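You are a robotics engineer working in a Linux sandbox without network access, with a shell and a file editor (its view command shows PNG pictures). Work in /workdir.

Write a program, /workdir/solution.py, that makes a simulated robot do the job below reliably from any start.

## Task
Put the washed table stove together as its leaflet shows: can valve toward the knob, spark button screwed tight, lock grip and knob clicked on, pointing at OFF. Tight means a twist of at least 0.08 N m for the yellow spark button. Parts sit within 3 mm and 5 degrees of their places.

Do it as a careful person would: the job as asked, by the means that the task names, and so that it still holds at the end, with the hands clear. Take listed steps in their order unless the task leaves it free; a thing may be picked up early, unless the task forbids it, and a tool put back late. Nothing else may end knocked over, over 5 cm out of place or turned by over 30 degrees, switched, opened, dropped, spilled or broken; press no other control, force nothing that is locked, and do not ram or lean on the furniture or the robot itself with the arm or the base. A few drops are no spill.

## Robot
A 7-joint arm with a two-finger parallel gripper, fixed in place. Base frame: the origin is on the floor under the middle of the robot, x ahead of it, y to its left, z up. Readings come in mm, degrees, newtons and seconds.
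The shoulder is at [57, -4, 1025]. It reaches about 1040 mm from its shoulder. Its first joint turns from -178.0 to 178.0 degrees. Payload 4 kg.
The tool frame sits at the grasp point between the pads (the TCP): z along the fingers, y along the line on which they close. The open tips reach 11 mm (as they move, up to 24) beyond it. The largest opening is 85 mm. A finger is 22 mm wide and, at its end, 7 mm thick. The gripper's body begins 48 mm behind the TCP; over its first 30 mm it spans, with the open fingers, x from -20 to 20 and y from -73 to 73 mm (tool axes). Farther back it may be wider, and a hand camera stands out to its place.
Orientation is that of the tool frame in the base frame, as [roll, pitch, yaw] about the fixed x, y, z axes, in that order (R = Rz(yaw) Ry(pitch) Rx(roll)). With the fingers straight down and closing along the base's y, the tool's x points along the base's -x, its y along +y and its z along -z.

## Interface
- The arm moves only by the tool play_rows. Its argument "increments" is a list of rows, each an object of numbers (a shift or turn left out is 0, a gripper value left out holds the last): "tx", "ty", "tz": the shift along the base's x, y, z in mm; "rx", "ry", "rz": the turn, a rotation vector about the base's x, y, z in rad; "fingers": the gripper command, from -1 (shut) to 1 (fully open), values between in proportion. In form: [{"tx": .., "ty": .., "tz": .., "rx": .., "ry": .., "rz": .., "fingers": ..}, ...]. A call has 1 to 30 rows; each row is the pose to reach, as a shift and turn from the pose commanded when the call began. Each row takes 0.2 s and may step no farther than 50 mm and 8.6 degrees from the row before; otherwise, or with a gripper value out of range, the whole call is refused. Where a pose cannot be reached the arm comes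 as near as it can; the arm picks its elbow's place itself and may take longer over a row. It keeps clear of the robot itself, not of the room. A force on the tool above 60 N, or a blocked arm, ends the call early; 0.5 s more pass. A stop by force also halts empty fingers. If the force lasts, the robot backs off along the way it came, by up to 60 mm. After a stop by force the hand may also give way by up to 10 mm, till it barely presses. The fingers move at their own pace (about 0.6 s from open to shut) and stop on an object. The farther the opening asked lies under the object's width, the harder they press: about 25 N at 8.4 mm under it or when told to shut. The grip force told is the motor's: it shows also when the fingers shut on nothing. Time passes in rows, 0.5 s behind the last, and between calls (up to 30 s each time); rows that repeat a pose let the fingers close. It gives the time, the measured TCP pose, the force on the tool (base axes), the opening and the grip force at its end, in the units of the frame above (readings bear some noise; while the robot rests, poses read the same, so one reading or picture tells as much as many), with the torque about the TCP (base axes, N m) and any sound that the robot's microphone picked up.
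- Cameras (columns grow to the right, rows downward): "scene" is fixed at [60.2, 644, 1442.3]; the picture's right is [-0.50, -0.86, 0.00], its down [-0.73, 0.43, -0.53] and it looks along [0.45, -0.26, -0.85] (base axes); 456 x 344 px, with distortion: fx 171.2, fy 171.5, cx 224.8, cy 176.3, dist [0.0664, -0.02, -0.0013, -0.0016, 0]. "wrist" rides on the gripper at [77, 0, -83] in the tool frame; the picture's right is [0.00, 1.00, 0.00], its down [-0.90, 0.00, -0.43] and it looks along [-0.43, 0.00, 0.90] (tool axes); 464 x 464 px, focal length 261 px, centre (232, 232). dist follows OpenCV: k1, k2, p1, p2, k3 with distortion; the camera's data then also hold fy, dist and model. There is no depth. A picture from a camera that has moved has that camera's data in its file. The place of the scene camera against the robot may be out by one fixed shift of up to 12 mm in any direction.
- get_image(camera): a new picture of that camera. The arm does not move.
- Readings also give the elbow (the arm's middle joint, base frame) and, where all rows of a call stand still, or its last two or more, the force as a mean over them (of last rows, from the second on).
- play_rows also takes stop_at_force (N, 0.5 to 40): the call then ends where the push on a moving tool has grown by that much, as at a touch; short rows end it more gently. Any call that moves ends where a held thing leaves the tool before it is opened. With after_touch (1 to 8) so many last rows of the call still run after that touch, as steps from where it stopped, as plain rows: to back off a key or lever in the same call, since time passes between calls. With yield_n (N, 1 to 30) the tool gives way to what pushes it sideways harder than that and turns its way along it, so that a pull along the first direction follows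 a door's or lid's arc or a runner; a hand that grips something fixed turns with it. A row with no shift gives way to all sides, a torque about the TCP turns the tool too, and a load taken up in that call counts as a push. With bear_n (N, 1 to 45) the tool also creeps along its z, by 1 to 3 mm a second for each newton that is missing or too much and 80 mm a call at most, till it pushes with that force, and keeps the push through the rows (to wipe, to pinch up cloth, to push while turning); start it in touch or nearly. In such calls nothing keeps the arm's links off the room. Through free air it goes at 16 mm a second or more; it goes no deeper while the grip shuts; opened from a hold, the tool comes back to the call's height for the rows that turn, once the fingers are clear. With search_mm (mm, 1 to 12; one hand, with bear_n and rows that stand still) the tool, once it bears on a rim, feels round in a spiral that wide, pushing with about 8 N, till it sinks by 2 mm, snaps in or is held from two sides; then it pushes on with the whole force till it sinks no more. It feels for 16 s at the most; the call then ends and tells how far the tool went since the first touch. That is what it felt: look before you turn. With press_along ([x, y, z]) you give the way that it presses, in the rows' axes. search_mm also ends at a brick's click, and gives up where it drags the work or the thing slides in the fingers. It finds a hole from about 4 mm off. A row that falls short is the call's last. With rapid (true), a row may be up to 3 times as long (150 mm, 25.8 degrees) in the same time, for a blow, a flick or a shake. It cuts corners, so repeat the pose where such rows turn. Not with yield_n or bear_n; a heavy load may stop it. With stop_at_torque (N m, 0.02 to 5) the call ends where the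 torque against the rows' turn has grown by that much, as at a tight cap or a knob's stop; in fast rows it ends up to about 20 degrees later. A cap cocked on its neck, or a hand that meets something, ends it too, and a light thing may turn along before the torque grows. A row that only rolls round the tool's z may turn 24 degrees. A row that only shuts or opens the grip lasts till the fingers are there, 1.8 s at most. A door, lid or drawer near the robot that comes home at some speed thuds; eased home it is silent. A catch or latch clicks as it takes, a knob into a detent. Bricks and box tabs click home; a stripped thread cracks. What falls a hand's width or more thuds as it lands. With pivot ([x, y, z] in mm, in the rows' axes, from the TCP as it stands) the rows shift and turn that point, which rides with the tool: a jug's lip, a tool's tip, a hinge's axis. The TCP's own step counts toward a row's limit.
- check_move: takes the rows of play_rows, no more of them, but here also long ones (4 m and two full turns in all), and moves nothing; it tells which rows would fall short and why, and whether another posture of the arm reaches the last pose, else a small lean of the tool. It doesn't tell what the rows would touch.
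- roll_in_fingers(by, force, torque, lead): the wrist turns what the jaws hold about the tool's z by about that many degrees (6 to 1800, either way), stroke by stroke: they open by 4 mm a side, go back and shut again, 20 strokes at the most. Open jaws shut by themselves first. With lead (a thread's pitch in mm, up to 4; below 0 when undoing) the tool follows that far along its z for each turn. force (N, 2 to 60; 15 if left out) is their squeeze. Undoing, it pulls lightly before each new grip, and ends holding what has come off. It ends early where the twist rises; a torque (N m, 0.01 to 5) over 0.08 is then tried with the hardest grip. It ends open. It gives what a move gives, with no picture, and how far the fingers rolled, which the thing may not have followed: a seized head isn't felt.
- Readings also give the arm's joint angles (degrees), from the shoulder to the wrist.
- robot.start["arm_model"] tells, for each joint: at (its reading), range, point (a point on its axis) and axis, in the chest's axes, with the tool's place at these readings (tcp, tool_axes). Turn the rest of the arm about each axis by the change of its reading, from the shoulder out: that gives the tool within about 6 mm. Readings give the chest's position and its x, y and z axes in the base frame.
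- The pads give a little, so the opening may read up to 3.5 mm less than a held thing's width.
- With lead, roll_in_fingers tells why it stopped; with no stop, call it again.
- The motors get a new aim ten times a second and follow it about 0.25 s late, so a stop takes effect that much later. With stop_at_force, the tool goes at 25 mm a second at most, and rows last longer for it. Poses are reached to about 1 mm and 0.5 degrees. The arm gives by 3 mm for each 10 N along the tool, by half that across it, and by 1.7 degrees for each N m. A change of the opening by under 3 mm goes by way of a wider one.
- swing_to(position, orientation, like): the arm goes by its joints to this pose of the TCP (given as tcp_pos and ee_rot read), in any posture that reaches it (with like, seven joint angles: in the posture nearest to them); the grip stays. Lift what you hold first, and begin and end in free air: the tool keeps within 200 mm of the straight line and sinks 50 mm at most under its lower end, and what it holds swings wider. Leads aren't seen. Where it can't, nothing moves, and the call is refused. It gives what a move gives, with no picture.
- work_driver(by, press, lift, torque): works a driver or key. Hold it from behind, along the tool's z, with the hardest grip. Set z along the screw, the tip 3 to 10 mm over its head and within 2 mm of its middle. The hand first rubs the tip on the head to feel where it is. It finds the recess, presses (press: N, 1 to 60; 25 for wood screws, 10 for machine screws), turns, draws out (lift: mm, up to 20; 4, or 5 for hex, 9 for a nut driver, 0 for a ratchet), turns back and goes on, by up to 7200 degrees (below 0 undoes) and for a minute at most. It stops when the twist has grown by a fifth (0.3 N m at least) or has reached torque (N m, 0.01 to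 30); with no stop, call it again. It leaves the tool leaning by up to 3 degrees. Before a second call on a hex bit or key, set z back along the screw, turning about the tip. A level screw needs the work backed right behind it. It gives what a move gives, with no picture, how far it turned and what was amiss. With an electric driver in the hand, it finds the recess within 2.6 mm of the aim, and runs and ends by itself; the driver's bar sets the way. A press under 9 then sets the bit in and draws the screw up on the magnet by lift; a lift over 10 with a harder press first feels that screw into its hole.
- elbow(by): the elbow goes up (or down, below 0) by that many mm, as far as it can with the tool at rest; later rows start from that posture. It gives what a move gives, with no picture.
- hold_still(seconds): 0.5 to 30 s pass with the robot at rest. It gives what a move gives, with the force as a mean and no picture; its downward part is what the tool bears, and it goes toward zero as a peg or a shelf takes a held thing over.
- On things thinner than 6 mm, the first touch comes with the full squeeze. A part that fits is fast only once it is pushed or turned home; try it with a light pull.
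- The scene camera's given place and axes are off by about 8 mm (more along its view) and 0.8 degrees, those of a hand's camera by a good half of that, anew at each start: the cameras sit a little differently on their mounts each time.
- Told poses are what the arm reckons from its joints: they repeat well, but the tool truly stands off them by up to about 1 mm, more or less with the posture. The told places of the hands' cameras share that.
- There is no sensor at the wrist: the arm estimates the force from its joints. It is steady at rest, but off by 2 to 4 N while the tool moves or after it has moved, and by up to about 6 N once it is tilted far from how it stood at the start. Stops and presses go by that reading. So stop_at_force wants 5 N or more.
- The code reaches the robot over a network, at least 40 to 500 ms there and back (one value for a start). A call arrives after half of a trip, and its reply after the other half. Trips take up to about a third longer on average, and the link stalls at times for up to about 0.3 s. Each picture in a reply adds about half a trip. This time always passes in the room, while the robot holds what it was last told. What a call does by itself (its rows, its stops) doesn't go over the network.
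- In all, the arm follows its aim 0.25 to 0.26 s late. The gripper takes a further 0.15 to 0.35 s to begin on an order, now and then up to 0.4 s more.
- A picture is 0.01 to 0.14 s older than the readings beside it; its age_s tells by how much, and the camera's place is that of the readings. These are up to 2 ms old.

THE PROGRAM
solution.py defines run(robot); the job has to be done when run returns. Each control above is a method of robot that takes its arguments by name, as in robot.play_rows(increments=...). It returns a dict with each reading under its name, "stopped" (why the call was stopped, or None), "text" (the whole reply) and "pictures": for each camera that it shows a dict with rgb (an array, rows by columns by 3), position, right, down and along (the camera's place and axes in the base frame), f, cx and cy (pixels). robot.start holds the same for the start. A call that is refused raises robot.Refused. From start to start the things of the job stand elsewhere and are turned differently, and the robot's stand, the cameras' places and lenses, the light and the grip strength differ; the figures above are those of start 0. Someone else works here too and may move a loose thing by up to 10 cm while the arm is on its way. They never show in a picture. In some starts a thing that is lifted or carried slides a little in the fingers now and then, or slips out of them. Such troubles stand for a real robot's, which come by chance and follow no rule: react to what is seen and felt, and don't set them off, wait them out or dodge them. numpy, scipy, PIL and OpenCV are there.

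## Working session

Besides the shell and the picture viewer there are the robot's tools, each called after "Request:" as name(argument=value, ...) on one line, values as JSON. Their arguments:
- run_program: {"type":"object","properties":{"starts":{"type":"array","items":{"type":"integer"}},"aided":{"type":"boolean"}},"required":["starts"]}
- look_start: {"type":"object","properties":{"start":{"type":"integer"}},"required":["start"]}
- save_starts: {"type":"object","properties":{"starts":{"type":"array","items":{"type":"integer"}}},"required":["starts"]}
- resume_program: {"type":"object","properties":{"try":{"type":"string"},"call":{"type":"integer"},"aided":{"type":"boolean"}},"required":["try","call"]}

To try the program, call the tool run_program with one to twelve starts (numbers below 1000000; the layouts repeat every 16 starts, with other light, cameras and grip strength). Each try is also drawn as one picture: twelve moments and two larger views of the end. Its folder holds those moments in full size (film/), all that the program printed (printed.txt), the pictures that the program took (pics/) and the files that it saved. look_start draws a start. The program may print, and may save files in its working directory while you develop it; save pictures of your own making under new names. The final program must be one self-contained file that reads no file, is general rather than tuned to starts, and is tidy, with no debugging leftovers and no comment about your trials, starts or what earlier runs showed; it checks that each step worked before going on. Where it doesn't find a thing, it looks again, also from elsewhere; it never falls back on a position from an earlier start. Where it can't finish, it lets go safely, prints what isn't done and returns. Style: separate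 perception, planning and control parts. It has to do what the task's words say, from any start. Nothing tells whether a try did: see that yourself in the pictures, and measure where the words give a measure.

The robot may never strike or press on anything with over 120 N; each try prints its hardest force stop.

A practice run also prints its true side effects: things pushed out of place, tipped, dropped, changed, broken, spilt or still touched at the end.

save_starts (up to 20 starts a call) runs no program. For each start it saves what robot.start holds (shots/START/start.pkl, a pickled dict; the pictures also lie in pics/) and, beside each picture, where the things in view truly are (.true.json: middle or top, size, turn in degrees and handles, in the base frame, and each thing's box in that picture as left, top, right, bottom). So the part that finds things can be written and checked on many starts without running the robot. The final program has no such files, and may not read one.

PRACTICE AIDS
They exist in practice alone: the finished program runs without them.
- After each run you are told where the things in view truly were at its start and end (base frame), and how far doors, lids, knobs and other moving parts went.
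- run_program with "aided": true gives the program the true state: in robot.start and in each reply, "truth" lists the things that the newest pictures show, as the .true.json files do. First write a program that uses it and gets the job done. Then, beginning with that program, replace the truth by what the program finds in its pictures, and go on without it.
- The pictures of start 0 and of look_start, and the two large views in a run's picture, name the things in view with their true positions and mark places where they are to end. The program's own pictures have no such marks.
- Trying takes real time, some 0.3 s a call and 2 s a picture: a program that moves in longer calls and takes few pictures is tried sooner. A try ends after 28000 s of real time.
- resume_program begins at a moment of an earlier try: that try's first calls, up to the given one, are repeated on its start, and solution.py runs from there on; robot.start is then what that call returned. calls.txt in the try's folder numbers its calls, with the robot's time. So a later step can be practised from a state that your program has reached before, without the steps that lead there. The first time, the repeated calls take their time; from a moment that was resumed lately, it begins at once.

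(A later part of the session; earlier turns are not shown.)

```bash
cd /workdir && cat src/c_see.py && sed -n 1,250p src/d_find.py
```

```text
# ======================================================================================
# Perception
# ======================================================================================

HUES = {"red": (358, 12, 0.42), "orange": (22, 11, 0.38), "yellow": (47, 13, 0.35), "green": (135, 40, 0.3),
        "blue": (216, 18, 0.5)}


def ramp(value, zero, one):
    return np.clip((value - zero) / (one - zero), 0, 1)


class View:
    """One picture, with the pose and the opening that the hand had when it was taken."""

    def __init__(self, picture, tool, opening):
        self.colour = np.asarray(picture["rgb"], np.float32)
        if "dist" in picture:
            lens = np.array([[picture["f"], 0, picture["cx"]], [0, picture["f"], picture["cy"]], [0, 0, 1]])
            self.colour = cv2.undistort(self.colour, lens, np.array(picture["dist"]))
        self.told = np.eye(4)
        self.told[:3] = np.c_[picture["right"], picture["down"], picture["along"], picture["position"]]
        self.told[:3, :3] = Rotation.from_matrix(self.told[:3, :3]).as_matrix()
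        self.focal, self.centre = picture["f"], np.array([picture["cx"], picture["cy"]]) - 0.5
        self.tool, self.hand, self.camera = tool, hand_shape(opening), self.told
        self.load, self.cache = [], {}

    def pixels(self, points):
        """Where points, given in the camera's frame, show."""
        return points[..., :2] / np.maximum(points[..., 2:], 1.0) * self.focal + self.centre

    def inside(self, pixels, border=3):
        size = np.array(self.colour.shape[1::-1])
        return ((pixels > border) & (pixels < size - 1 - border)).all(axis=-1)

    def project(self, points):
        return self.pixels(carry(inverse(self.camera), points))

    def silhouette(self, shape, pose):
        mask = np.zeros(self.colour.shape[:2], np.uint8)
        for corners in shape.corners:
            ahead = carry(inverse(self.camera) @ pose, corners)
            if ahead[:, 2].max() > 15:
                ahead[:, 2] = np.maximum(ahead[:, 2], 15)
                cv2.fillConvexPoly(mask, cv2.convexHull(np.rint(self.pixels(ahead)).astype(np.int32)), 1)
        return mask

    def open_area(self):
        """The pixels that show neither the hand nor its load."""
        if "open" not in self.cache:
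            masks = [self.silhouette(shape, pose) for shape, pose in [(self.hand, self.tool)] + self.load]
            self.cache["open"] = 1 - cv2.dilate(np.max(masks, axis=0), np.ones((11, 11), np.uint8))
        return self.cache["open"].astype(np.float32)

    def tint(self, name):
        """For each pixel, from 0 to 1, how well it has the colour, whatever the cast of the picture."""
        if "hsv" not in self.cache:
            colour, gain = cv2.GaussianBlur(self.colour, (0, 0), 0.6), np.ones(3, np.float32)
            some = colour[::4, ::4].reshape(-1, 3)
            for widest in (0.3, 0.12):
                top = (some * gain).max(axis=1)
                greys = some[(np.ptp(some * gain, axis=1) < widest * top) & (top > 50) & (top < 240)]
                if len(greys) > 200:
                    gain = np.median(greys.mean(axis=1, keepdims=True) / greys, axis=0)
            hue, saturation, value = cv2.split(cv2.cvtColor(np.minimum(colour * gain, 255), cv2.COLOR_RGB2HSV))
            self.cache["hsv"] = hue, saturation * value / (value + 8), value
        if name not in self.cache:
            hue, saturation, value = self.cache["hsv"]
            if name == "black":
                tint = ramp(value, 95, 65) * ramp(saturation, 0.45, 0.3)
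            elif name == "grey":
                tint = ramp(value, 45, 65) * ramp(saturation, 0.26, 0.16)
            else:
                middle, width, least = HUES[name]
                tint = ramp(np.abs(wrap(hue - middle)), width + 4, width - 2) * ramp(saturation, least - 0.1, least)
            self.cache[name] = tint.astype(np.float32)
        return self.cache[name]

    def bare(self):
        """The pixels that are pale and smooth like a bare table."""
        self.tint("grey")
        _, saturation, value = self.cache["hsv"]
        value = cv2.GaussianBlur(value, (0, 0), 1.0)
        smooth = cv2.morphologyEx(value, cv2.MORPH_GRADIENT, np.ones((3, 3))) < 9 + 0.04 * value
        return cv2.erode(np.float32(smooth & (saturation < 0.45) & (value > 55)), np.ones((7, 7)))


def sample(image, pixels):
    pixels = pixels.astype(np.float32)
    return cv2.remap(image, pixels[..., 0], pixels[..., 1], cv2.INTER_LINEAR, borderMode=cv2.BORDER_REPLICATE)


class Trace:
    """The visible edges of a shape laid over a picture, with the picture's contrast across each of them."""
    STEP = 0.5

    def __init__(self, view, camera, shape, pose, hiders, reach):
        self.view, self.reach = view, reach
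        seen = inverse(camera) @ pose
        eye = inverse(seen)[:3, 3]
        points, tangents = shape.edges_from(eye)
        ahead = carry(seen, points)
        pixels = view.pixels(ahead)
        along = view.pixels(carry(seen, points + tangents)) - pixels
        keep = view.inside(pixels) & (ahead[:, 2] > 30)
        keep &= np.linalg.norm(along, axis=1) * ahead[:, 2] > 0.25 * view.focal
        keep[keep] = ~shape.hides(eye, points[keep])
        for other, place, grown in [(view.hand, view.tool, 2.5)] + [(s, p, 1.0) for s, p in hiders]:
            back = inverse(place)
            keep[keep] = ~other.hides(carry(back, camera[:3, 3]), carry(back @ pose, points[keep]), grown)
        self.keep, self.points, self.tangents, self.pixels = keep, points[keep], tangents[keep], pixels[keep]
        self.pixel_steps = ahead[keep, 2, None, None] / view.focal * seen[:2, :3]
        self.slack = np.maximum(0.8, 0.6 * view.focal / ahead[keep, 2])
        along = unit(along[keep])
        self.normals = np.c_[-along[:, 1], along[:, 0]]
        self.steps = np.arange(-reach, reach + 0.1, self.STEP)
        self.contrast = self.slope = np.zeros((len(self.points), len(self.steps)), np.float32)
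        if len(self.points):
            self.measure(along)

    def measure(self, along):
        wide = np.arange(-self.reach - 0.5, self.reach + 0.6, self.STEP)
        line = self.pixels[:, None] + wide[None, :, None] * self.normals[:, None]
        colour = sum(sample(self.view.colour, line + k * along[:, None]) for k in (-1.5, -0.5, 0.5, 1.5)) / 4
        self.contrast = np.linalg.norm(colour[:, 2:] - colour[:, :-2], axis=2) / np.sqrt(3)
        self.slope = np.linalg.norm(colour[:, 2:] ** 2 - colour[:, :-2] ** 2, axis=2)

    def offsets(self, seen, points=None):
        """How far each edge point moves across its edge if the shape is seen at another pose."""
        pixels = self.view.pixels(carry(seen, self.points if points is None else points))
        return ((pixels - self.pixels) * self.normals).sum(axis=1)

    def best_shift(self):
        """The offsets of the edge points under the shift in the picture that lays them best on its edges."""
        span = np.arange(1 - self.reach, self.reach - 0.9, self.STEP if self.reach < 10 else 1.0)
        shifts = np.stack(np.meshgrid(span, span), axis=-1).reshape(-1, 2)
        shifts = shifts[np.linalg.norm(shifts, axis=1) <= self.reach - 1]
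        offsets = self.normals @ shifts.T
        columns = np.rint((offsets + self.reach) / self.STEP).astype(int)
        score = np.take_along_axis(self.contrast / (self.contrast + 12), columns, axis=1).sum(axis=0)
        return offsets[:, np.argmax(score * (1 - 0.1 * (shifts ** 2).sum(axis=1) / self.reach ** 2))]

    def peaks(self, expected, blur):
        """For each edge point the likeliest edge of the picture near its expected offset, and a weight."""
        c, rows = self.contrast, np.arange(len(self.contrast))
        peak = (c[:, 1:-1] >= c[:, :-2]) & (c[:, 1:-1] > c[:, 2:])
        strength = peak * c[:, 1:-1] ** 2 / (c[:, 1:-1] ** 2 + 6.0 ** 2)
        best = np.argmax(strength * np.exp(-0.5 * ((self.steps[1:-1] - expected[:, None]) / blur) ** 2), axis=1)
        left, middle, right = (self.slope[rows, best + k] for k in range(3))
        fine = np.clip(0.5 * (right - left) / np.maximum(2 * middle - left - right, 1e-3), -1.0, 1.0)
        return self.steps[best + 1] + fine * self.STEP, strength[rows, best]

    def imprint(self):
        """A shape of the edge points that the picture bears out, each moved to just where it shows them."""
        offsets, strength = self.peaks(np.zeros(len(self.points)), 1.5)
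        points = self.points + np.einsum("n,ni,nij->nj", offsets, self.normals, self.pixel_steps)
        shape, clear = Shape(), (strength > 0.4) & (np.abs(offsets) < 2.8)
        shape.points, shape.tangents = points[clear], self.tangents[clear]
        return shape


def fit_edges(sights, place, spread, reach, guess=None):
    """Finds the numbers, each with its expected spread, that lay shapes on the edges in pictures.

    sights lists (view, shape, hiders); place(numbers) gives (camera, pose of the shape) for each of them;
    reach is how many pixels the first guess may be off. Returns the numbers, their covariance and, for
    each sight, how many edge points are in view and how many of them lie on an edge.
    """
    spread = np.asarray(spread, float)
    numbers, free = np.zeros(len(spread)) if guess is None else np.array(guess), np.flatnonzero(spread)
    for blur in (None, 1.5, 0.8)[0 if reach else 1:]:
        traces = [Trace(view, camera, shape, pose, hiders, 3.5 if blur else reach + 2)
                  for (view, shape, hiders), (camera, pose) in zip(sights, place(numbers))]
        slopes = np.array([np.concatenate([trace.offsets(inverse(camera) @ pose) for trace, (camera, pose)
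                                           in zip(traces, place(numbers + 0.01 * step))]) / 0.01
                           for step in np.eye(len(spread))[free]]).T
        cuts = np.cumsum([len(trace.points) for trace in traces])[:-1]
        expected = np.zeros(len(slopes)) if blur else np.concatenate([trace.best_shift() for trace in traces])
        width = blur or 2.0
        for _ in range(5):
            found = [trace.peaks(part, width) for trace, part in zip(traces, np.split(expected, cuts))]
            offsets, strength = (np.concatenate(column) for column in zip(*found))
            weight = strength / (1 + ((offsets - expected) / (0.7 * width)) ** 2) ** 2
            covariance = np.linalg.inv(slopes.T @ (slopes * weight[:, None]) + np.diag(spread[free] ** -2))
            step = covariance @ (slopes.T @ (weight * offsets) - numbers[free] / spread[free] ** 2)
            expected = slopes @ step
        numbers[free] += step
    slack = np.concatenate([trace.slack for trace in traces])
    on_edge = np.split(strength * (np.abs(offsets - expected) < slack), cuts)
    return numbers, covariance, np.array([(len(part), part.sum()) for part in on_edge])


class Chart:
    """What several pictures agree on in level layers over a rectangle of the table: edges and colours."""
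    CELL, LAYER = 3.0, 3.0

    def __init__(self, views, frame, half_x, half_y):
        self.views, self.layers = views, {}
        self.size = np.array([int(2 * half_x / self.CELL), int(2 * half_y / self.CELL)])
        self.corner = frame @ shift(-half_x, -half_y)

    def warp(self, view, image, level, fineness, border=cv2.BORDER_CONSTANT):
        """The image of a view, laid on a layer with so many samples along a cell."""
        seen, step = inverse(view.camera) @ self.corner @ shift(z=level * self.LAYER), self.CELL / fineness
        seen = seen @ shift((step - self.CELL) / 2, (step - self.CELL) / 2)
        lens = np.array([[view.focal, 0, view.centre[0]], [0, view.focal, view.centre[1]], [0, 0, 1]])
        return cv2.warpPerspective(image, lens @ (seen[:3, [0, 1, 3]] * [step, step, 1]), tuple(self.size * fineness),
                                   flags=cv2.INTER_LINEAR | cv2.WARP_INVERSE_MAP, borderMode=border)

    def weights(self, level):
        """How much each view counts in each cell: the more, the finer it shows the cell."""
        if ("weights", level) not in self.layers:
            columns, rows = np.meshgrid(*(np.arange(count, dtype=np.float32) * self.CELL for count in self.size))
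            weights = []
            for view in self.views:
                seen = (inverse(view.camera) @ self.corner @ shift(z=level * self.LAYER)).astype(np.float32)
                x, y, z = inverse(seen)[:3, 3].astype(np.float32)
                ahead = seen[2, 0] * columns + seen[2, 1] * rows + seen[2, 3] > 30
                steepness = z * z / ((columns - x) ** 2 + (rows - y) ** 2 + z * z)
                weights.append(self.warp(view, view.open_area(), level, 1) * ahead * steepness ** 1.5)
            total = sum(weights) + 0.15
            self.layers["weights", level] = [weight / total for weight in weights]
        return self.layers["weights", level]

    def edges(self, level):
        """The strength of edges times the cosine and the sine of twice the angle of their normals."""
        if ("edges", level) not in self.layers:
            total = np.zeros((2, *self.size[::-1]), np.float32)
            for view, weight in zip(self.views, self.weights(level // 4 * 4 + 2)):
                rows, columns = np.flatnonzero(weight.any(axis=1)), np.flatnonzero(weight.any(axis=0))
                if not len(rows):
                    continue
                rows, columns = slice(rows[0], rows[-1] + 1), slice(columns[0], columns[-1] + 1)
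                image = self.warp(view, view.colour, level, 2, cv2.BORDER_REPLICATE)
                image = image[2 * rows.start:2 * rows.stop, 2 * columns.start:2 * columns.stop]
                dx, dy = (cv2.Sobel(image, -1, 1 - k, k, scale=1 / 8) for k in (0, 1))
                xx, yy, xy = (cv2.transform(a * b, np.full((1, 3), 1 / 3)) for a, b in ((dx, dx), (dy, dy), (dx, dy)))
                strength = xx + yy + 5.0 ** 2
                for layer, part in zip(total, (xx - yy, 2 * xy)):
                    small = cv2.resize(part / strength, weight[rows, columns].shape[::-1], interpolation=cv2.INTER_AREA)
                    layer[rows, columns] += small * weight[rows, columns]
            self.layers["edges", level] = total
        return self.layers["edges", level]

    def tint(self, name, level):
        if (name, level) not in self.layers:
            self.layers[name, level] = sum(self.warp(view, view.tint(name), level, 1) * weight
                                           for view, weight in zip(self.views, self.weights(level // 4 * 4 + 2)))
        return self.layers[name, level]

    def gather(self, terms):
        """For each cell the sum of weight times layer at so far from the cell, over (layer, offset, weight)."""
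        total = np.zeros(self.size[::-1], np.float32)
        width, height = self.size
        for layer, (x, y), weight in terms:
            x, y = int(round(x / self.CELL)), int(round(y / self.CELL))
            if abs(x) < width and abs(y) < height:
                part = total[max(-y, 0):height - max(y, 0), max(-x, 0):width - max(x, 0)]
                cv2.scaleAdd(layer[max(y, 0):height + min(y, 0), max(x, 0):width + min(x, 0)], float(weight), part, part)
        return total

    @staticmethod
    def template(kind, rest):
        """Edge points of a resting thing, their directions and how well they show from above."""
        eyes = carry(inverse(rest), np.r_[circle(170, 350, 6), [[0, 0, 350]]])
        points, tangents = kind.shape.edges_from(eyes[-1])
        shown = np.mean([~kind.shape.hides(eye, points) for eye in eyes], axis=0)
        points, tangents = carry(rest, points), tangents @ rest[:3, :3].T
        chosen = some(np.flatnonzero((shown > 0.3) & (np.abs(tangents[:, 2]) < 0.85)), 150)
        directions = np.arctan2(tangents[chosen, 1], tangents[chosen, 0])
        alike = np.cos(directions[:, None] - directions) ** 8 @ shown[chosen]
        weights = shown[chosen] / alike
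        return points[chosen], directions, weights / weights.sum()

    def search(self, kind, rest, count):
        """The likeliest places of a kind of thing in this rest, as (score, pose)."""
        points, directions, weights = self.template(kind, rest)
        marks = carry(rest, kind.marks[:12])
        period = kind.period if tilt_of(rest) < 1 else 360
        steps = max(1, int(np.radians(period) * np.linalg.norm(points[:, :2], axis=1).max() / 4))
        best, best_yaw = np.zeros((2, *self.size[::-1]), np.float32)
        for yaw in np.arange(steps) * period / steps:
            terms = []
            for point, direction, weight in zip(carry(turn(z=yaw), points), directions + np.radians(yaw), weights):
                cosine, sine = self.edges(int(round(point[2] / self.LAYER)))
                terms += [(cosine, point[:2], -weight * np.cos(2 * direction)),
                          (sine, point[:2], -weight * np.sin(2 * direction))]
            colour = self.gather((self.tint(kind.tint, int(mark[2] / self.LAYER) // 2 * 2 + 1), mark[:2], 1 / len(marks))
                                 for mark in carry(turn(z=yaw), marks))
            score = self.gather(terms) * np.minimum(colour / kind.cover, 1)
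            best_yaw[score > best], best = yaw, np.maximum(best, score)
        rows, columns = np.nonzero((best == ndimage.maximum_filter(best, 5)) & (best > 0.02))
        order = np.argsort(-best[rows, columns])[:count]
        return [(best[row, column], self.corner @ flat(column * self.CELL, row * self.CELL, 0, best_yaw[row, column]) @ rest)
                for row, column in zip(rows[order], columns[order])]


class Volume:
    """What pictures show of new edges and of a kind's colour, in each cell of a box that stands on the table."""
    BINS = 8

    def __init__(self, kind, views, known, foot, span, height):
        self.kind, self.views, self.cell = kind, views, np.clip(kind.radius / 12, 2.5, 6.0)
        self.margin = int(kind.radius / self.cell) + 2
        self.counts = (np.array([height, 2 * span, 2 * span]) / self.cell).astype(int) + 2 * self.margin
        self.corner, self.middle = foot - [span, span, 0] - self.margin * self.cell, foot + [0, 0, height / 2]
        self.strides = np.array([1, self.counts[2], self.counts[2] * self.counts[1]])
        cells = np.moveaxis(np.indices(self.counts, np.float32)[::-1], 0, -1).reshape(-1, self.counts[2], 3)
        self.edges, colour = [], 0
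        for view in views:
            pixels = view.project(cells * self.cell + self.corner).astype(np.float32)
            slack = int(round(0.9 * self.cell * view.focal / np.linalg.norm(view.camera[:3, 3] - self.middle)))
            self.edges.append([cv2.remap(image, pixels, None, cv2.INTER_NEAREST).ravel()
                               for image in self.new_edges(view, known, slack)])
            colour += cv2.remap(view.tint(kind.tint) * view.open_area(), pixels, None, cv2.INTER_NEAREST).ravel()
        self.colour = np.uint8(2 * colour + 0.5)

    def bins(self, directions):
        return np.rint(np.arctan2(directions[..., 1], directions[..., 0]) / np.pi * self.BINS).astype(int) % self.BINS

    def new_edges(self, view, known, slack):
        """For each direction, from 0 to 4, how clear an edge that no known thing accounts for is near each pixel."""
        smooth = cv2.GaussianBlur(np.sqrt(view.colour + 10), (0, 0), 0.8)
        dx, dy = (cv2.Sobel(smooth, -1, 1 - k, k, scale=1 / 8) for k in (0, 1))
        xx, yy, xy = (cv2.blur((a * b).mean(axis=2), (3, 3)) for a, b in ((dx, dx), (dy, dy), (dx, dy)))
        old = np.zeros((self.BINS, *xx.shape), np.uint8)
        for shape, pose in known:
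            trace = Trace(view, view.camera, shape, pose, [other for other in known if other[1] is not pose], 1)
            along = trace.normals[:, ::-1] * [1, -1] * 0.6 * shape.spacing / np.linalg.norm(trace.pixel_steps[:, :1], axis=2)
            for pixel, step, k in zip(trace.pixels, along, self.bins(along)):
                cv2.line(old[k], *(np.rint(pixel + side * step).astype(int).tolist() for side in (-1, 1)), 1, 3)
        round_ = cv2.getStructuringElement(cv2.MORPH_ELLIPSE, (2 * slack + 1,) * 2)
        for k in range(self.BINS):
            angle = 2 * np.pi * k / self.BINS
            agreement = ((yy - xx) * np.cos(angle) - 2 * xy * np.sin(angle)) / (xx + yy + 0.12 ** 2)
            fresh = view.open_area() * (1 - 0.7 * (old[k] | old[k - 1] | old[(k + 1) % self.BINS]))
            yield np.uint8(4 * cv2.dilate(np.float32(ramp(agreement, 0.25, 0.85) * fresh), round_) + 0.5)

    def terms(self, pose):
        """Pairs of a volume and of the point of a thing at this pose that should find something in it."""
        shape, terms = self.kind.shape, [(self.colour, mark) for mark in carry(pose, self.kind.marks[:8])]
        for view, edges in zip(self.views, self.edges):
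            eye = carry(inverse(pose), view.camera[:3, 3])
            points, tangents = (some(array, 110) for array in shape.edges_from(eye))
            shown = ~shape.hides(eye, points)
            points, ends = (carry(pose, some(array[shown], 40)) for array in (points, points + tangents))
            terms += [(edges[k], point) for k, point in zip(self.bins(view.project(ends) - view.project(points)), points)]
        return terms

    def search(self, attitude):
        """The likeliest place of the thing in this orientation, as (score, pose)."""
        pose = shift(*self.middle) @ attitude @ shift(*-self.kind.middle)
        lowest = self.margin + int((self.middle[2] - carry(pose, self.kind.corners)[:, 2].min()) / self.cell)
        first, levels = self.strides @ (self.margin, self.margin, lowest), max(self.counts[0] - self.margin - lowest - 1, 1)
        total, terms = np.zeros(levels * self.strides[2], np.uint16), self.terms(pose)
        starts = first + np.rint((np.array([point for _, point in terms]) - self.middle) / self.cell).astype(int) @ self.strides
        parts = [volume[start:start + len(total)] for (volume, _), start in zip(terms, starts)]
        for k in range(0, len(parts), 30):
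            total += functools.reduce(operator.iadd, parts[k + 1:k + 30], parts[k].copy())
        total = total.reshape(levels, *self.counts[1:])[:, :-2 * self.margin, :-2 * self.margin]
        z, y, x = np.unravel_index(total.argmax(), total.shape)
        place = self.corner + self.cell * np.array([x + self.margin, y + self.margin, z + lowest])
        return total[z, y, x] / (4 * len(terms)), shift(*(place - self.middle)) @ pose


SNUG, ASKEW = (0.5, 0.5, 0.15, 0.3, 0.3, 1), (2, 2, 2, 3, 3, 3)


class Likeness(namedtuple("Likeness", "edges colour")):
    @property
    def strict(self):
        return self.edges * self.colour

    @property
    def mild(self):
        """The measure for a thing that is expected there: a near lamp or a shadow may take its colour."""
        return self.edges * (0.7 + 0.3 * self.colour)


def likeness(kind, pose, views, hiders, counts):
    """From 0 to 1, how well the edges in the views bear out a thing at this pose, and how well its colour does."""
    marks, colours = carry(pose, kind.marks), []
    for view in views:
        pixels = view.project(marks)
        shown = view.inside(pixels) & (sample(view.open_area(), pixels[None])[0] > 0.9)
        for shape, place in hiders:
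            shown &= ~shape.hides(carry(inverse(place), view.camera[:3, 3]), carry(inverse(place), marks))
        colours.extend(sample(view.tint(kind.tint), pixels[None])[0][shown])
    edges = counts[:, 1].sum() / (counts[:, 0].sum() + 10)
    return Likeness(edges, min(1.0, (np.sum(colours) / kind.cover + 1) / (len(colours) + 1)))


def settle(kind, pose, views, hiders, reach, spread=(4, 4, 0, 0, 0, 6)):
    """Fits a thing near this pose, its middle shifted and turned by about spread; returns its pose and its likeness."""
    spread, middle = np.array(spread, float), shift(*carry(pose, kind.middle))
    if not kind.period and tilt_of(pose) < 10:
        spread[5] = 0

    def moved(numbers):
        return middle @ twist(numbers) @ inverse(middle) @ pose

    numbers, _, counts = fit_edges([(view, kind.shape, hiders + view.load) for view in views],
                                   lambda numbers: [(view.camera, moved(numbers)) for view in views], spread, reach)
    return moved(numbers), likeness(kind, moved(numbers), views, hiders, counts)


def pointed(pose, views):
    """The pose of the knob, turned so that its x lies along the white pointer."""
    spokes = np.stack([circle(radius, 18.5, 120) for radius in (6, 8, 10, 12, 14)])
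    light = sum(sample(view.colour.min(axis=2), view.project(carry(pose, spokes))).mean(axis=0) for view in views)
    ridge = light - np.maximum(np.roll(light, 9), np.roll(light, -9))
    return pose @ turn(z=3.0 * ndimage.uniform_filter1d(ridge, 5, mode="wrap").argmax())


def misturned(kind, pose, views):
    return kind is KNOB and tilt_of(pose) < 50 and angle_between(pose, pointed(pose, views)) > 20


def best_views(views, point, count):
    """The views that show this point largest."""
    showing = []
    for view in views:
        pixel = view.project(point)
        if view.inside(pixel, 8) and view.open_area()[int(pixel[1]), int(pixel[0])]:
            showing.append((np.linalg.norm(view.camera[:3, 3] - point), len(showing), view))
    return [view for _, _, view in sorted(showing)[:count]]


def reddest_place(view, height):
    """Where on a level plane the view shows the most red within the size of the stove, or None."""
    chart = Chart([view], shift(z=height), 1100, 1100)
    red = cv2.blur(chart.tint("red", 0), (60, 60))
    row, column = np.unravel_index(red.argmax(), red.shape)
    return carry(chart.corner, [column * chart.CELL, row * chart.CELL, 0]) if red.max() > 0.12 else None


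def find_case(view, near):
    """The pose of the stove's case in one view, on a table of only roughly known height, or None."""
    chart = Chart([view], shift(*near), 270, 270)
    found = [pair for level in range(-30, 31, 15) for pair in chart.search(CASE, shift(z=level), 1)]
```

```bash
cd /workdir && sed -n 250,540p src/d_find.py && cat src/e_arm.py
```

```text
    found = [pair for level in range(-30, 31, 15) for pair in chart.search(CASE, shift(z=level), 1)]
    for _, rough in sorted(found, key=lambda pair: -pair[0])[:3]:
        fits = [settle(CASE, rough @ flat(0, 0, z, yaw), [view], [], 6, (6, 6, 10, 0.6, 0.6, 2))
                for z in (-7, 0, 7) for yaw in (-1, 0, 1)]
        pose, like = max(fits, key=lambda fit: fit[1].strict)
        if like.strict > 0.55:
            return pose
    return None


def calibrate(views, case):
    """The camera's true place against its told one and the pose of the case, or None if the views disagree."""
    spread = [15, 15, 15, 0, 0, 2, 4, 4, 8, 0.6, 0.6, 0.6] + [0.3] * 3 * len(views)
    numbers, case = np.zeros(len(spread)), flat(*case[:3, 3], yaw_of(case))
    for count in range(1, len(views) + 1):
        def place(numbers):
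            mount, pose = twist(numbers[6:12]), case @ twist(numbers[:6])
            return [(shift(*numbers[12 + 3 * k:15 + 3 * k]) @ view.told @ mount, pose)
                    for k, view in enumerate(views[:count])]

        for reach in (18, 4):
            numbers, _, counts = fit_edges([(view, CASE.shape, []) for view in views[:count]], place, spread, reach, numbers)
    if (counts[:, 1] < 0.5 * counts[:, 0]).any():
        return None
    return twist(numbers[6:12]), case @ twist(numbers[:6])


def reconcile(views):
    """The told place of the camera on the tool, and the fixed shift by which the tool's readings stand off it."""
    terms = np.concatenate([np.c_[view.tool[:3, :3], np.eye(3)] for view in views] + [0.5 * np.eye(6)[3:]])
    ways = np.concatenate([view.told[:3, 3] - view.tool[:3, 3] for view in views] + [np.zeros(3)])
    numbers = np.linalg.lstsq(terms, ways, rcond=None)[0]
    camera = shift(*numbers[:3])
    camera[:3, :3] = Rotation.from_matrix([view.tool[:3, :3].T @ view.told[:3, :3] for view in views]).mean().as_matrix()
    return camera, shift(*numbers[3:])


class Thing:
    """A thing on the table. home is where it was first seen, and seat the place that it is fitted into."""

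    def __init__(self, kind, pose, lost=False):
        self.kind, self.pose, self.lost = kind, pose, lost
        self.home, self.seat, self.doubted = None if lost else pose, None, False

    @property
    def middle(self):
        return carry(self.pose, self.kind.middle)


def apart(shape, points, pose, things):
    """How far a shape, with these points on it, keeps from the things."""
    least, placed = 50.0, carry(pose, points)
    for thing in things:
        near = placed[np.linalg.norm(placed - thing.middle, axis=1) < thing.kind.radius + least]
        if len(near):
            least = min(least, thing.kind.shape.distance(carry(inverse(thing.pose), near)).min(),
                        shape.distance(carry(inverse(pose) @ thing.pose, thing.kind.shape.points)).min())
    return least


class Load:
    """A thing in the hand: its pose in the tool frame, followed from the picture taken as it was gripped."""
    CREEP, SLIDE = (0.15, 0.03, 0.02, 0.05, 0.2, 0.05), (4, 0.3, 2, 0.5, 6, 0.5)

    def __init__(self, thing, touch, view):
        self.thing, self.held = thing, inverse(view.tool) @ thing.pose
        self.imprint = Trace(view, view.camera, thing.kind.shape, thing.pose, [], 3.5).imprint()
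        sight = carry(self.held, thing.kind.middle) - (inverse(view.tool) @ view.camera)[:3, 3]
        self.pivot = shift(*touch) @ turn(y=np.degrees(np.arctan2(sight[0], sight[2])))

    def moved(self, held, numbers):
        """The pose after a slide and a swing about the pads; z is the line of sight, along which a picture tells least."""
        return self.pivot @ twist(numbers) @ inverse(self.pivot) @ held

    def fit(self, held, view, hiders, reach, spread):
        numbers, _, counts = fit_edges([(view, self.imprint, hiders)],
                                       lambda numbers: [(view.camera, view.tool @ self.moved(held, numbers))], spread, reach)
        return counts[0, 1] / (counts[0, 0] + 10), self.moved(held, numbers)

    def follow(self, view, hiders):
        like, held = self.fit(self.held, view, hiders, 0, self.CREEP)
        rough = [self.fit(self.moved(self.held, (0, 0, 0, 0, swing, 0)), view, hiders, reach, self.SLIDE)[1]
                 for swing, reach in [(0, 6)] + [(swing, 25) for swing in range(-18, 19, 6) if like < 0.6]]
        far_like, far = max((self.fit(pose, view, hiders, 3, self.SLIDE) for pose in rough), key=lambda pair: pair[0])
        if far_like > max(like + 0.1 + 4 / (len(self.imprint.points) + 1), 0.4):
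            self.held = far
        elif like > 0.3:
            self.held = held


class World:
    """Where the stove and the parts are, and what else stands on the table."""
    SLICE, SPAN = 45.0, 140.0

    def __init__(self, mount, case):
        self.mount, self.case, self.things = mount, Thing(CASE, case), []
        self.table, self.load, self.phantoms = case[2, 3], None, []
        self.corner, self.room, self.ground = np.eye(4), None, None

    def adopt(self, view):
        view.camera = view.told @ self.mount
        view.load = [(self.load.thing.kind.shape, view.tool @ self.load.held)] if self.load else []
        return view

    def all_but(self, *things):
        things += (self.load.thing,) if self.load else ()
        return [thing for thing in [self.case] + self.things if thing not in things and not thing.lost]

    def riders(self, thing):
        return [other for other in self.things if other.seat] if thing is self.case else []

    def near(self, point, distance, *without):
        return [thing for thing in self.all_but(*without)
                if np.linalg.norm((thing.middle - point)[:2]) < thing.kind.radius + distance]

    def hiders(self, point, *without):
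        return [(thing.kind.shape, thing.pose) for thing in self.near(point, 170, *without)]

    def on_table(self, x, y, yaw=0.0):
        return flat(x, y, self.table, yaw)

    def place(self, thing, pose):
        """Notes the new pose of a thing; what is fitted to the case goes with the case."""
        for rider in self.riders(thing):
            rider.pose = pose @ inverse(thing.pose) @ rider.pose
        thing.pose = pose

    def taken(self, kind, pose, *without):
        """Whether another thing is already where this one would be."""
        inner = carry(pose, kind.filling)
        return any((shape.distance(carry(inverse(place), inner)) < 1.0).mean() > 0.15
                   for shape, place in self.hiders(carry(pose, kind.middle), *without))

    def candidates(self, kind, chart, rests, count, *without):
        """Places where the chart and its views bear out this kind of thing, as (merit, pose)."""
        found = sorted((pair for rest in rests for pair in chart.search(kind, rest, count)), key=lambda pair: -pair[0])
        for score, pose in found[:2 * count]:
            views = best_views(chart.views, carry(pose, kind.middle), 4)
            if score > 0.12 and views and not self.taken(kind, pose, *without):
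                hiders = self.hiders(pose[:3, 3], *without)
                if kind is KNOB and tilt_of(pose) < 10:
                    pose = pointed(settle(kind, pose, views, hiders, 3)[0], views)
                pose, like = settle(kind, pose, views, hiders, 3)
                if like.strict > 0.42 and score * like.strict > kind.merit:
                    yield score * like.strict, pose

    def missing(self):
        return [kind for kind, count in LOOSE.items() if sum(thing.kind is kind for thing in self.things) < count]

    def take_stock(self, views):
        """Finds the things that are still missing, the clearest first."""
        chart = Chart(views, self.case.pose @ shift(50, -50), 640, 360)
        found = [(merit, kind, pose) for kind in self.missing()
                 for merit, pose in self.candidates(kind, chart, kind.usual_rests, LOOSE[kind] + 3)]
        for _, kind, pose in sorted(found, key=lambda entry: -entry[0]):
            if kind in self.missing() and not self.taken(kind, pose):
                self.things.append(Thing(kind, pose))

    def shown(self, thing, view, step=(0, 0, 0)):
        """How many edge points of a thing the view should show, or would after this step of the hand."""
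        back = shift(*np.negative(step))
        hiders = [(shape, back @ pose) for shape, pose in self.hiders(thing.middle, thing)] + view.load
        return len(Trace(view, view.camera, thing.kind.shape, back @ thing.pose, hiders, 1).points)

    def in_sight(self, thing, views):
        """Whether the views should show enough of a thing to tell if it is there."""
        enough = min(0.12 * len(thing.kind.shape.points), 100)
        return sum(self.shown(thing, view) for view in views) > enough * len(views)

    def refit(self, thing, views, reach=8, spread=(4, 4, 0, 0, 0, 4), trust=1.0):
        """Follows a thing that is about where it was; returns whether the views show it there."""
        pose, like = settle(thing.kind, thing.pose, views, self.hiders(thing.middle, thing), reach, spread)
        if like.mild < 0.45 or misturned(thing.kind, pose, views):
            return False
        self.place(thing, blend(thing.pose, pose, trust))
        return True

    def sits(self, thing, seat, views):
        """Whether the views show a thing in its seat, rather than nowhere or askew."""
        hiders = self.hiders(seat[:3, 3], thing)
        snug, askew = (settle(thing.kind, seat, views, hiders, 6, spread) for spread in (SNUG, ASKEW))
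        pose, like = askew if askew[1].edges > snug[1].edges + 0.1 else snug
        if like.mild < 0.45 or not thing.kind.fits(pose, seat) or misturned(thing.kind, pose, views):
            return False
        thing.pose = pose
        return True

    def recover_case(self, views):
        """Searches for the stove round where it was; returns whether it is found."""
        chart = Chart(views, self.on_table(*self.case.middle[:2]), 130 + CASE.radius, 130 + CASE.radius)
        found = list(self.candidates(CASE, chart, CASE.rests, 4, self.case, *self.riders(self.case)))
        if found:
            self.place(self.case, max(found, key=lambda pair: pair[0])[1])
        return bool(found)

    def rested(self, kind, pose):
        """The pose laid exactly into a rest on the table that it is near, or None."""
        for rest in kind.rests:
            error, middle = pose @ inverse(rest), carry(rest, kind.middle)
            x, y, z = carry(pose, kind.middle)
            if tilt_of(error) < 3 + 200 / kind.radius and abs(z - self.table - middle[2]) < 3.5:
                return self.on_table(x, y, yaw_of(error)) @ shift(*-middle[:2]) @ rest
        return None

    def doubt(self, thing, pose):
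        """How unlikely it is that a thing lies so: afloat, sunk into something, upside down, or where none was felt."""
        kind, middle = thing.kind, carry(pose, thing.kind.middle)
        height = carry(pose, kind.corners)[:, 2].min() - self.table
        afloat = min(height, apart(kind.shape, kind.skin, pose, self.all_but(thing)))
        return (np.clip(0.04 * (afloat - 2.5), 0, 0.3) + max(0, -0.07 * (height + 1.2)) + 0.04 * (tilt_of(pose) > 130)
                + self.taken(kind, pose, thing) + sum(0.1 * (np.linalg.norm(middle - at) < 15) for at in self.phantoms))

    def examine(self, thing, pose, views):
        """Fits a thing freely near a rough pose; returns how well the views bear it out, and its pose."""
        kind, hiders = thing.kind, self.hiders(carry(pose, thing.kind.middle), thing)
        for reach in (6, 3):
            pose, like = settle(kind, pose, views, hiders, reach, (4, 4, 4) + (200 / kind.radius,) * 3)
        if kind.round and tilt_of(pose) > 1:
            pose = pose @ turn(z=np.degrees(np.arctan2(-pose[2, 1], -pose[2, 0])))
        if (rested := self.rested(kind, pose)) is not None:
            rested, rested_like = settle(kind, rested, views, hiders, 3)
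            if rested_like.edges > like.edges - 0.06:
                return rested_like.strict + 0.06 - self.doubt(thing, rested), rested
        return like.strict - self.doubt(thing, pose), pose

    def recover(self, thing, views, point, seats):
        """Searches round a point for a thing that may lie in any way, or in a seat; returns whether it is found."""
        kind, near = thing.kind, self.near(point, self.SPAN + 60, thing)
        height = max([carry(other.pose, other.kind.corners)[:, 2].max() - self.table for other in near] + [0])
        volume = Volume(kind, views, [(other.kind.shape, other.pose) for other in near], np.r_[point[:2], self.table],
                        self.SPAN, min(height, 100) + kind.radius + 10)
        step, tried, fits = np.degrees(2.4 * volume.cell / kind.radius), [], [(0.0, thing.pose)]
        for seat in seats:
            pose, like = settle(kind, seat, views, self.hiders(seat[:3, 3], thing), 3, SNUG)
            fits.append((like.strict + 0.08, pose))
        for least, most in ((0, 20), (20, 50)):
            found = sorted(map(volume.search, kind.attitudes(step, least, most)), key=lambda pair: -pair[0])
            fresh = (pose for score, pose in found[:300] if score > 0.8 * found[0][0]
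                     and all(max(np.divide(kind.astray(pose, other), (8, 16))) > 1 for other in tried)
                     and not self.taken(kind, pose, thing))
            for pose in itertools.islice(fresh, 12):
                tried.append(pose)
                fits.append(self.examine(thing, pose, views))
            fits += [self.examine(thing, pose, views) for _, pose in heapq.nlargest(2, fits, key=lambda fit: fit[0])]
            like, pose = max(fits, key=lambda fit: fit[0])
            if like > 0.65:
                break
        if like > 0.42:
            thing.pose, thing.lost = pointed(pose, views) if kind is KNOB and tilt_of(pose) < 50 else pose, False
        return like > 0.42

    def map_obstacles(self, views):
        """Marks, slice by slice above the table, what no view shows as bare table or as a known thing."""
        chart = Chart(views, self.case.pose @ shift(50, -50), 700, 450)
        bare = [view.bare() for view in views]
        known = [np.maximum(mask, cv2.dilate(np.float32(np.max([view.silhouette(thing.kind.shape, thing.pose)
                 for thing in self.all_but()], axis=0)), np.ones((15, 15)))) for view, mask in zip(views, bare)]

        def share(masks, height):
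            level = int(height / chart.LAYER)
            weights = chart.weights(level)
            seen = sum(weights)
            return sum(chart.warp(view, mask, level, 1) * weight
                       for view, mask, weight in zip(views, masks, weights)) / (seen + 1e-6), seen > 0.2

        labels = ndimage.label(ndimage.binary_opening(share(known, 0)[0] > 0.5, iterations=3))[0]
        large = np.flatnonzero(np.bincount(labels.ravel())[1:] * chart.CELL ** 2 > 250 ** 2) + 1
        filled = np.zeros(labels.shape, np.uint8)
        if len(large):
            cv2.fillConvexPoly(filled, cv2.convexHull(np.argwhere(np.isin(labels, large))[:, ::-1].astype(np.int32)), 1)
        filled, slices = filled > 0, []
        for height in self.SLICE * np.arange(1, 4):
            free, seen = share(known, height)
            filled = filled & (free < 0.25) & (seen | bool(slices))
            solid = ndimage.binary_opening(ndimage.binary_closing(filled, iterations=2), iterations=4)
            solid[0, 0] = True
            slices.append((ndimage.distance_transform_edt(~solid) - ndimage.distance_transform_edt(solid)) * chart.CELL)
        self.corner, self.room = chart.corner, np.array(slices)
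        self.ground = ConvexHull(np.concatenate([carry(thing.pose, thing.kind.corners)[:, :2]
                                                 for thing in self.all_but()])).equations

    def room_for(self, points):
        """How far the points keep from the obstacles; below zero if they reach into one."""
        x, y, z = carry(inverse(self.corner), points).T
        index = np.array([z / self.SLICE - 1, y / Chart.CELL, x / Chart.CELL]).astype(int)
        index = np.clip(index, 0, np.array(self.room.shape)[:, None] - 1)
        return np.maximum(self.room[tuple(index)], z - 200).min()


# ======================================================================================
# Planning
# ======================================================================================

DOWN = turn(y=180)


def tool_pose(reading):
    pose = shift(*reading["tcp_pos"])
    pose[:3, :3] = Rotation.from_euler("xyz", reading["ee_rot"], degrees=True).as_matrix()
    return pose


class Arm:
    """The arm's kinematics with its elbow upright."""

    def __init__(self, start):
        model = start["arm_model"]
        points = np.array(model["point"]) @ np.array(start["chest axes"]) + start["chest position"]
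        tcp = np.array(model["tcp"]) @ np.array(start["chest axes"]) + start["chest position"]
        self.shoulder = np.r_[points[0, :2], points[1, 2]]
        self.upper, self.fore = np.linalg.norm(points[3] - points[1]), np.linalg.norm(points[5] - points[3])
        self.hand = np.linalg.norm(tcp - points[5])
        self.longest, self.shortest = self.upper + self.fore - 7, 262.0
        self.camera = inverse(tool_pose(start)) @ View(start["pictures"]["wrist"], tool_pose(start), 85).told

    def wrist(self, tool):
        return tool[:3, 3] - self.hand * tool[:3, 2] - self.shoulder

    def joints(self, tool):
        wrist = self.wrist(tool)
        cosine = (wrist @ wrist - self.upper ** 2 - self.fore ** 2) / (2 * self.upper * self.fore)
        elbow = np.arccos(np.clip(cosine, -1, 1))
        lift = np.arctan2(np.hypot(*wrist[:2]), wrist[2]) - np.arctan2(self.fore * np.sin(elbow),
                                                                       self.upper + self.fore * np.cos(elbow))
        base, lift, elbow = np.degrees([np.arctan2(wrist[1], wrist[0]), lift, elbow])
        rest = turn(y=-lift - elbow) @ turn(z=-base) @ tool @ turn(z=180)
        fifth, seventh = -np.degrees(np.arctan2([rest[1, 2], rest[2, 1]], [rest[0, 2], -rest[2, 0]]))
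        return np.array([base, lift, 0.0, elbow, fifth, tilt_of(rest), seventh])

    @staticmethod
    def orientation(joints):
        return (turn(z=joints[0]) @ turn(y=joints[1] + joints[3]) @ turn(z=-joints[4]) @ turn(y=joints[5])
                @ turn(z=180 - joints[6]))

    def strain(self, tool):
        """How near to its limits the arm is in this pose: 0 at ease, infinite out of reach."""
        length = np.linalg.norm(self.wrist(tool))
        if not self.shortest - 0.5 <= length <= self.longest + 0.5:
            return np.inf
        joints = self.joints(tool)
        room = np.array([(self.longest - length) / 35, (length - self.shortest) / 30, (125 - abs(joints[4])) / 40,
                         (joints[5] - 14) / 18, (113 - joints[5]) / 10, (168 - abs(joints[6])) / 30])
        return np.inf if room.min() < -0.03 else float((np.maximum(1 - room, 0) ** 2).sum())

    def within_reach(self, tool):
        """The pose, moved level toward or away from the shoulder as far as the arm's length demands."""
        wrist = self.wrist(tool)
        length = np.clip(np.linalg.norm(wrist), self.shortest + 2, self.longest - 2)
        level = np.sqrt(max(length ** 2 - wrist[2] ** 2, 1.0))
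        return shift(*(unit(wrist[:2]) * level - wrist[:2])) @ tool

    def bearing(self, point):
        return np.degrees(np.arctan2(*(point[:2] - self.shoulder[:2])[::-1]))

    def viewpoint(self, target, distance, side=0, roll=0, lean=25):
        """An easy pose that aims the hand's camera at a point, leaning sideways, rolled and leaning out by so much."""
        def aimed(lean):
            tool = turn(z=self.bearing(target)) @ turn(x=side) @ turn(y=-lean) @ turn(z=180 + roll) @ DOWN
            camera = tool @ self.camera
            return self.within_reach(shift(*(target - distance * camera[:3, 2] - camera[:3, 3])) @ tool)

        leans = sorted(range(0, 51, 5), key=lambda other: abs(other - lean + 2))
        return min(map(aimed, leans), key=lambda tool: round(self.strain(tool), 1))


def between(a, b, step=40.0, turn_step=7.5):
    """Poses on the straight way from a to b, without a."""
    count = max(1, int(np.ceil(max(gap(a, b) / step, angle_between(a, b) / turn_step))))
    return [blend(a, b, share) for share in np.arange(1, count + 1) / count]


def crossing(arm, start, goal, step):
    """Poses on the way from the start to the goal, with both, on which the wrist turns as its joints allow."""
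    first, last = arm.joints(start), arm.joints(goal)
    count = int(max(gap(start, goal) / step, np.abs(last - first).max() / 7)) + 1
    return [shift(*(start[:3, 3] * (1 - k) + goal[:3, 3] * k)) @ arm.orientation(first * (1 - k) + last * k)
            for k in np.arange(count + 1) / count]


def through(corners, step=42.0):
    """Rows along straight ways from each pose to the next, that come to rest at the last."""
    return [pose for a, b in zip(corners, corners[1:]) if gap(a, b) + angle_between(a, b) > 0.05
            for pose in between(a, b, step, 8.2)] + corners[-1:]
```

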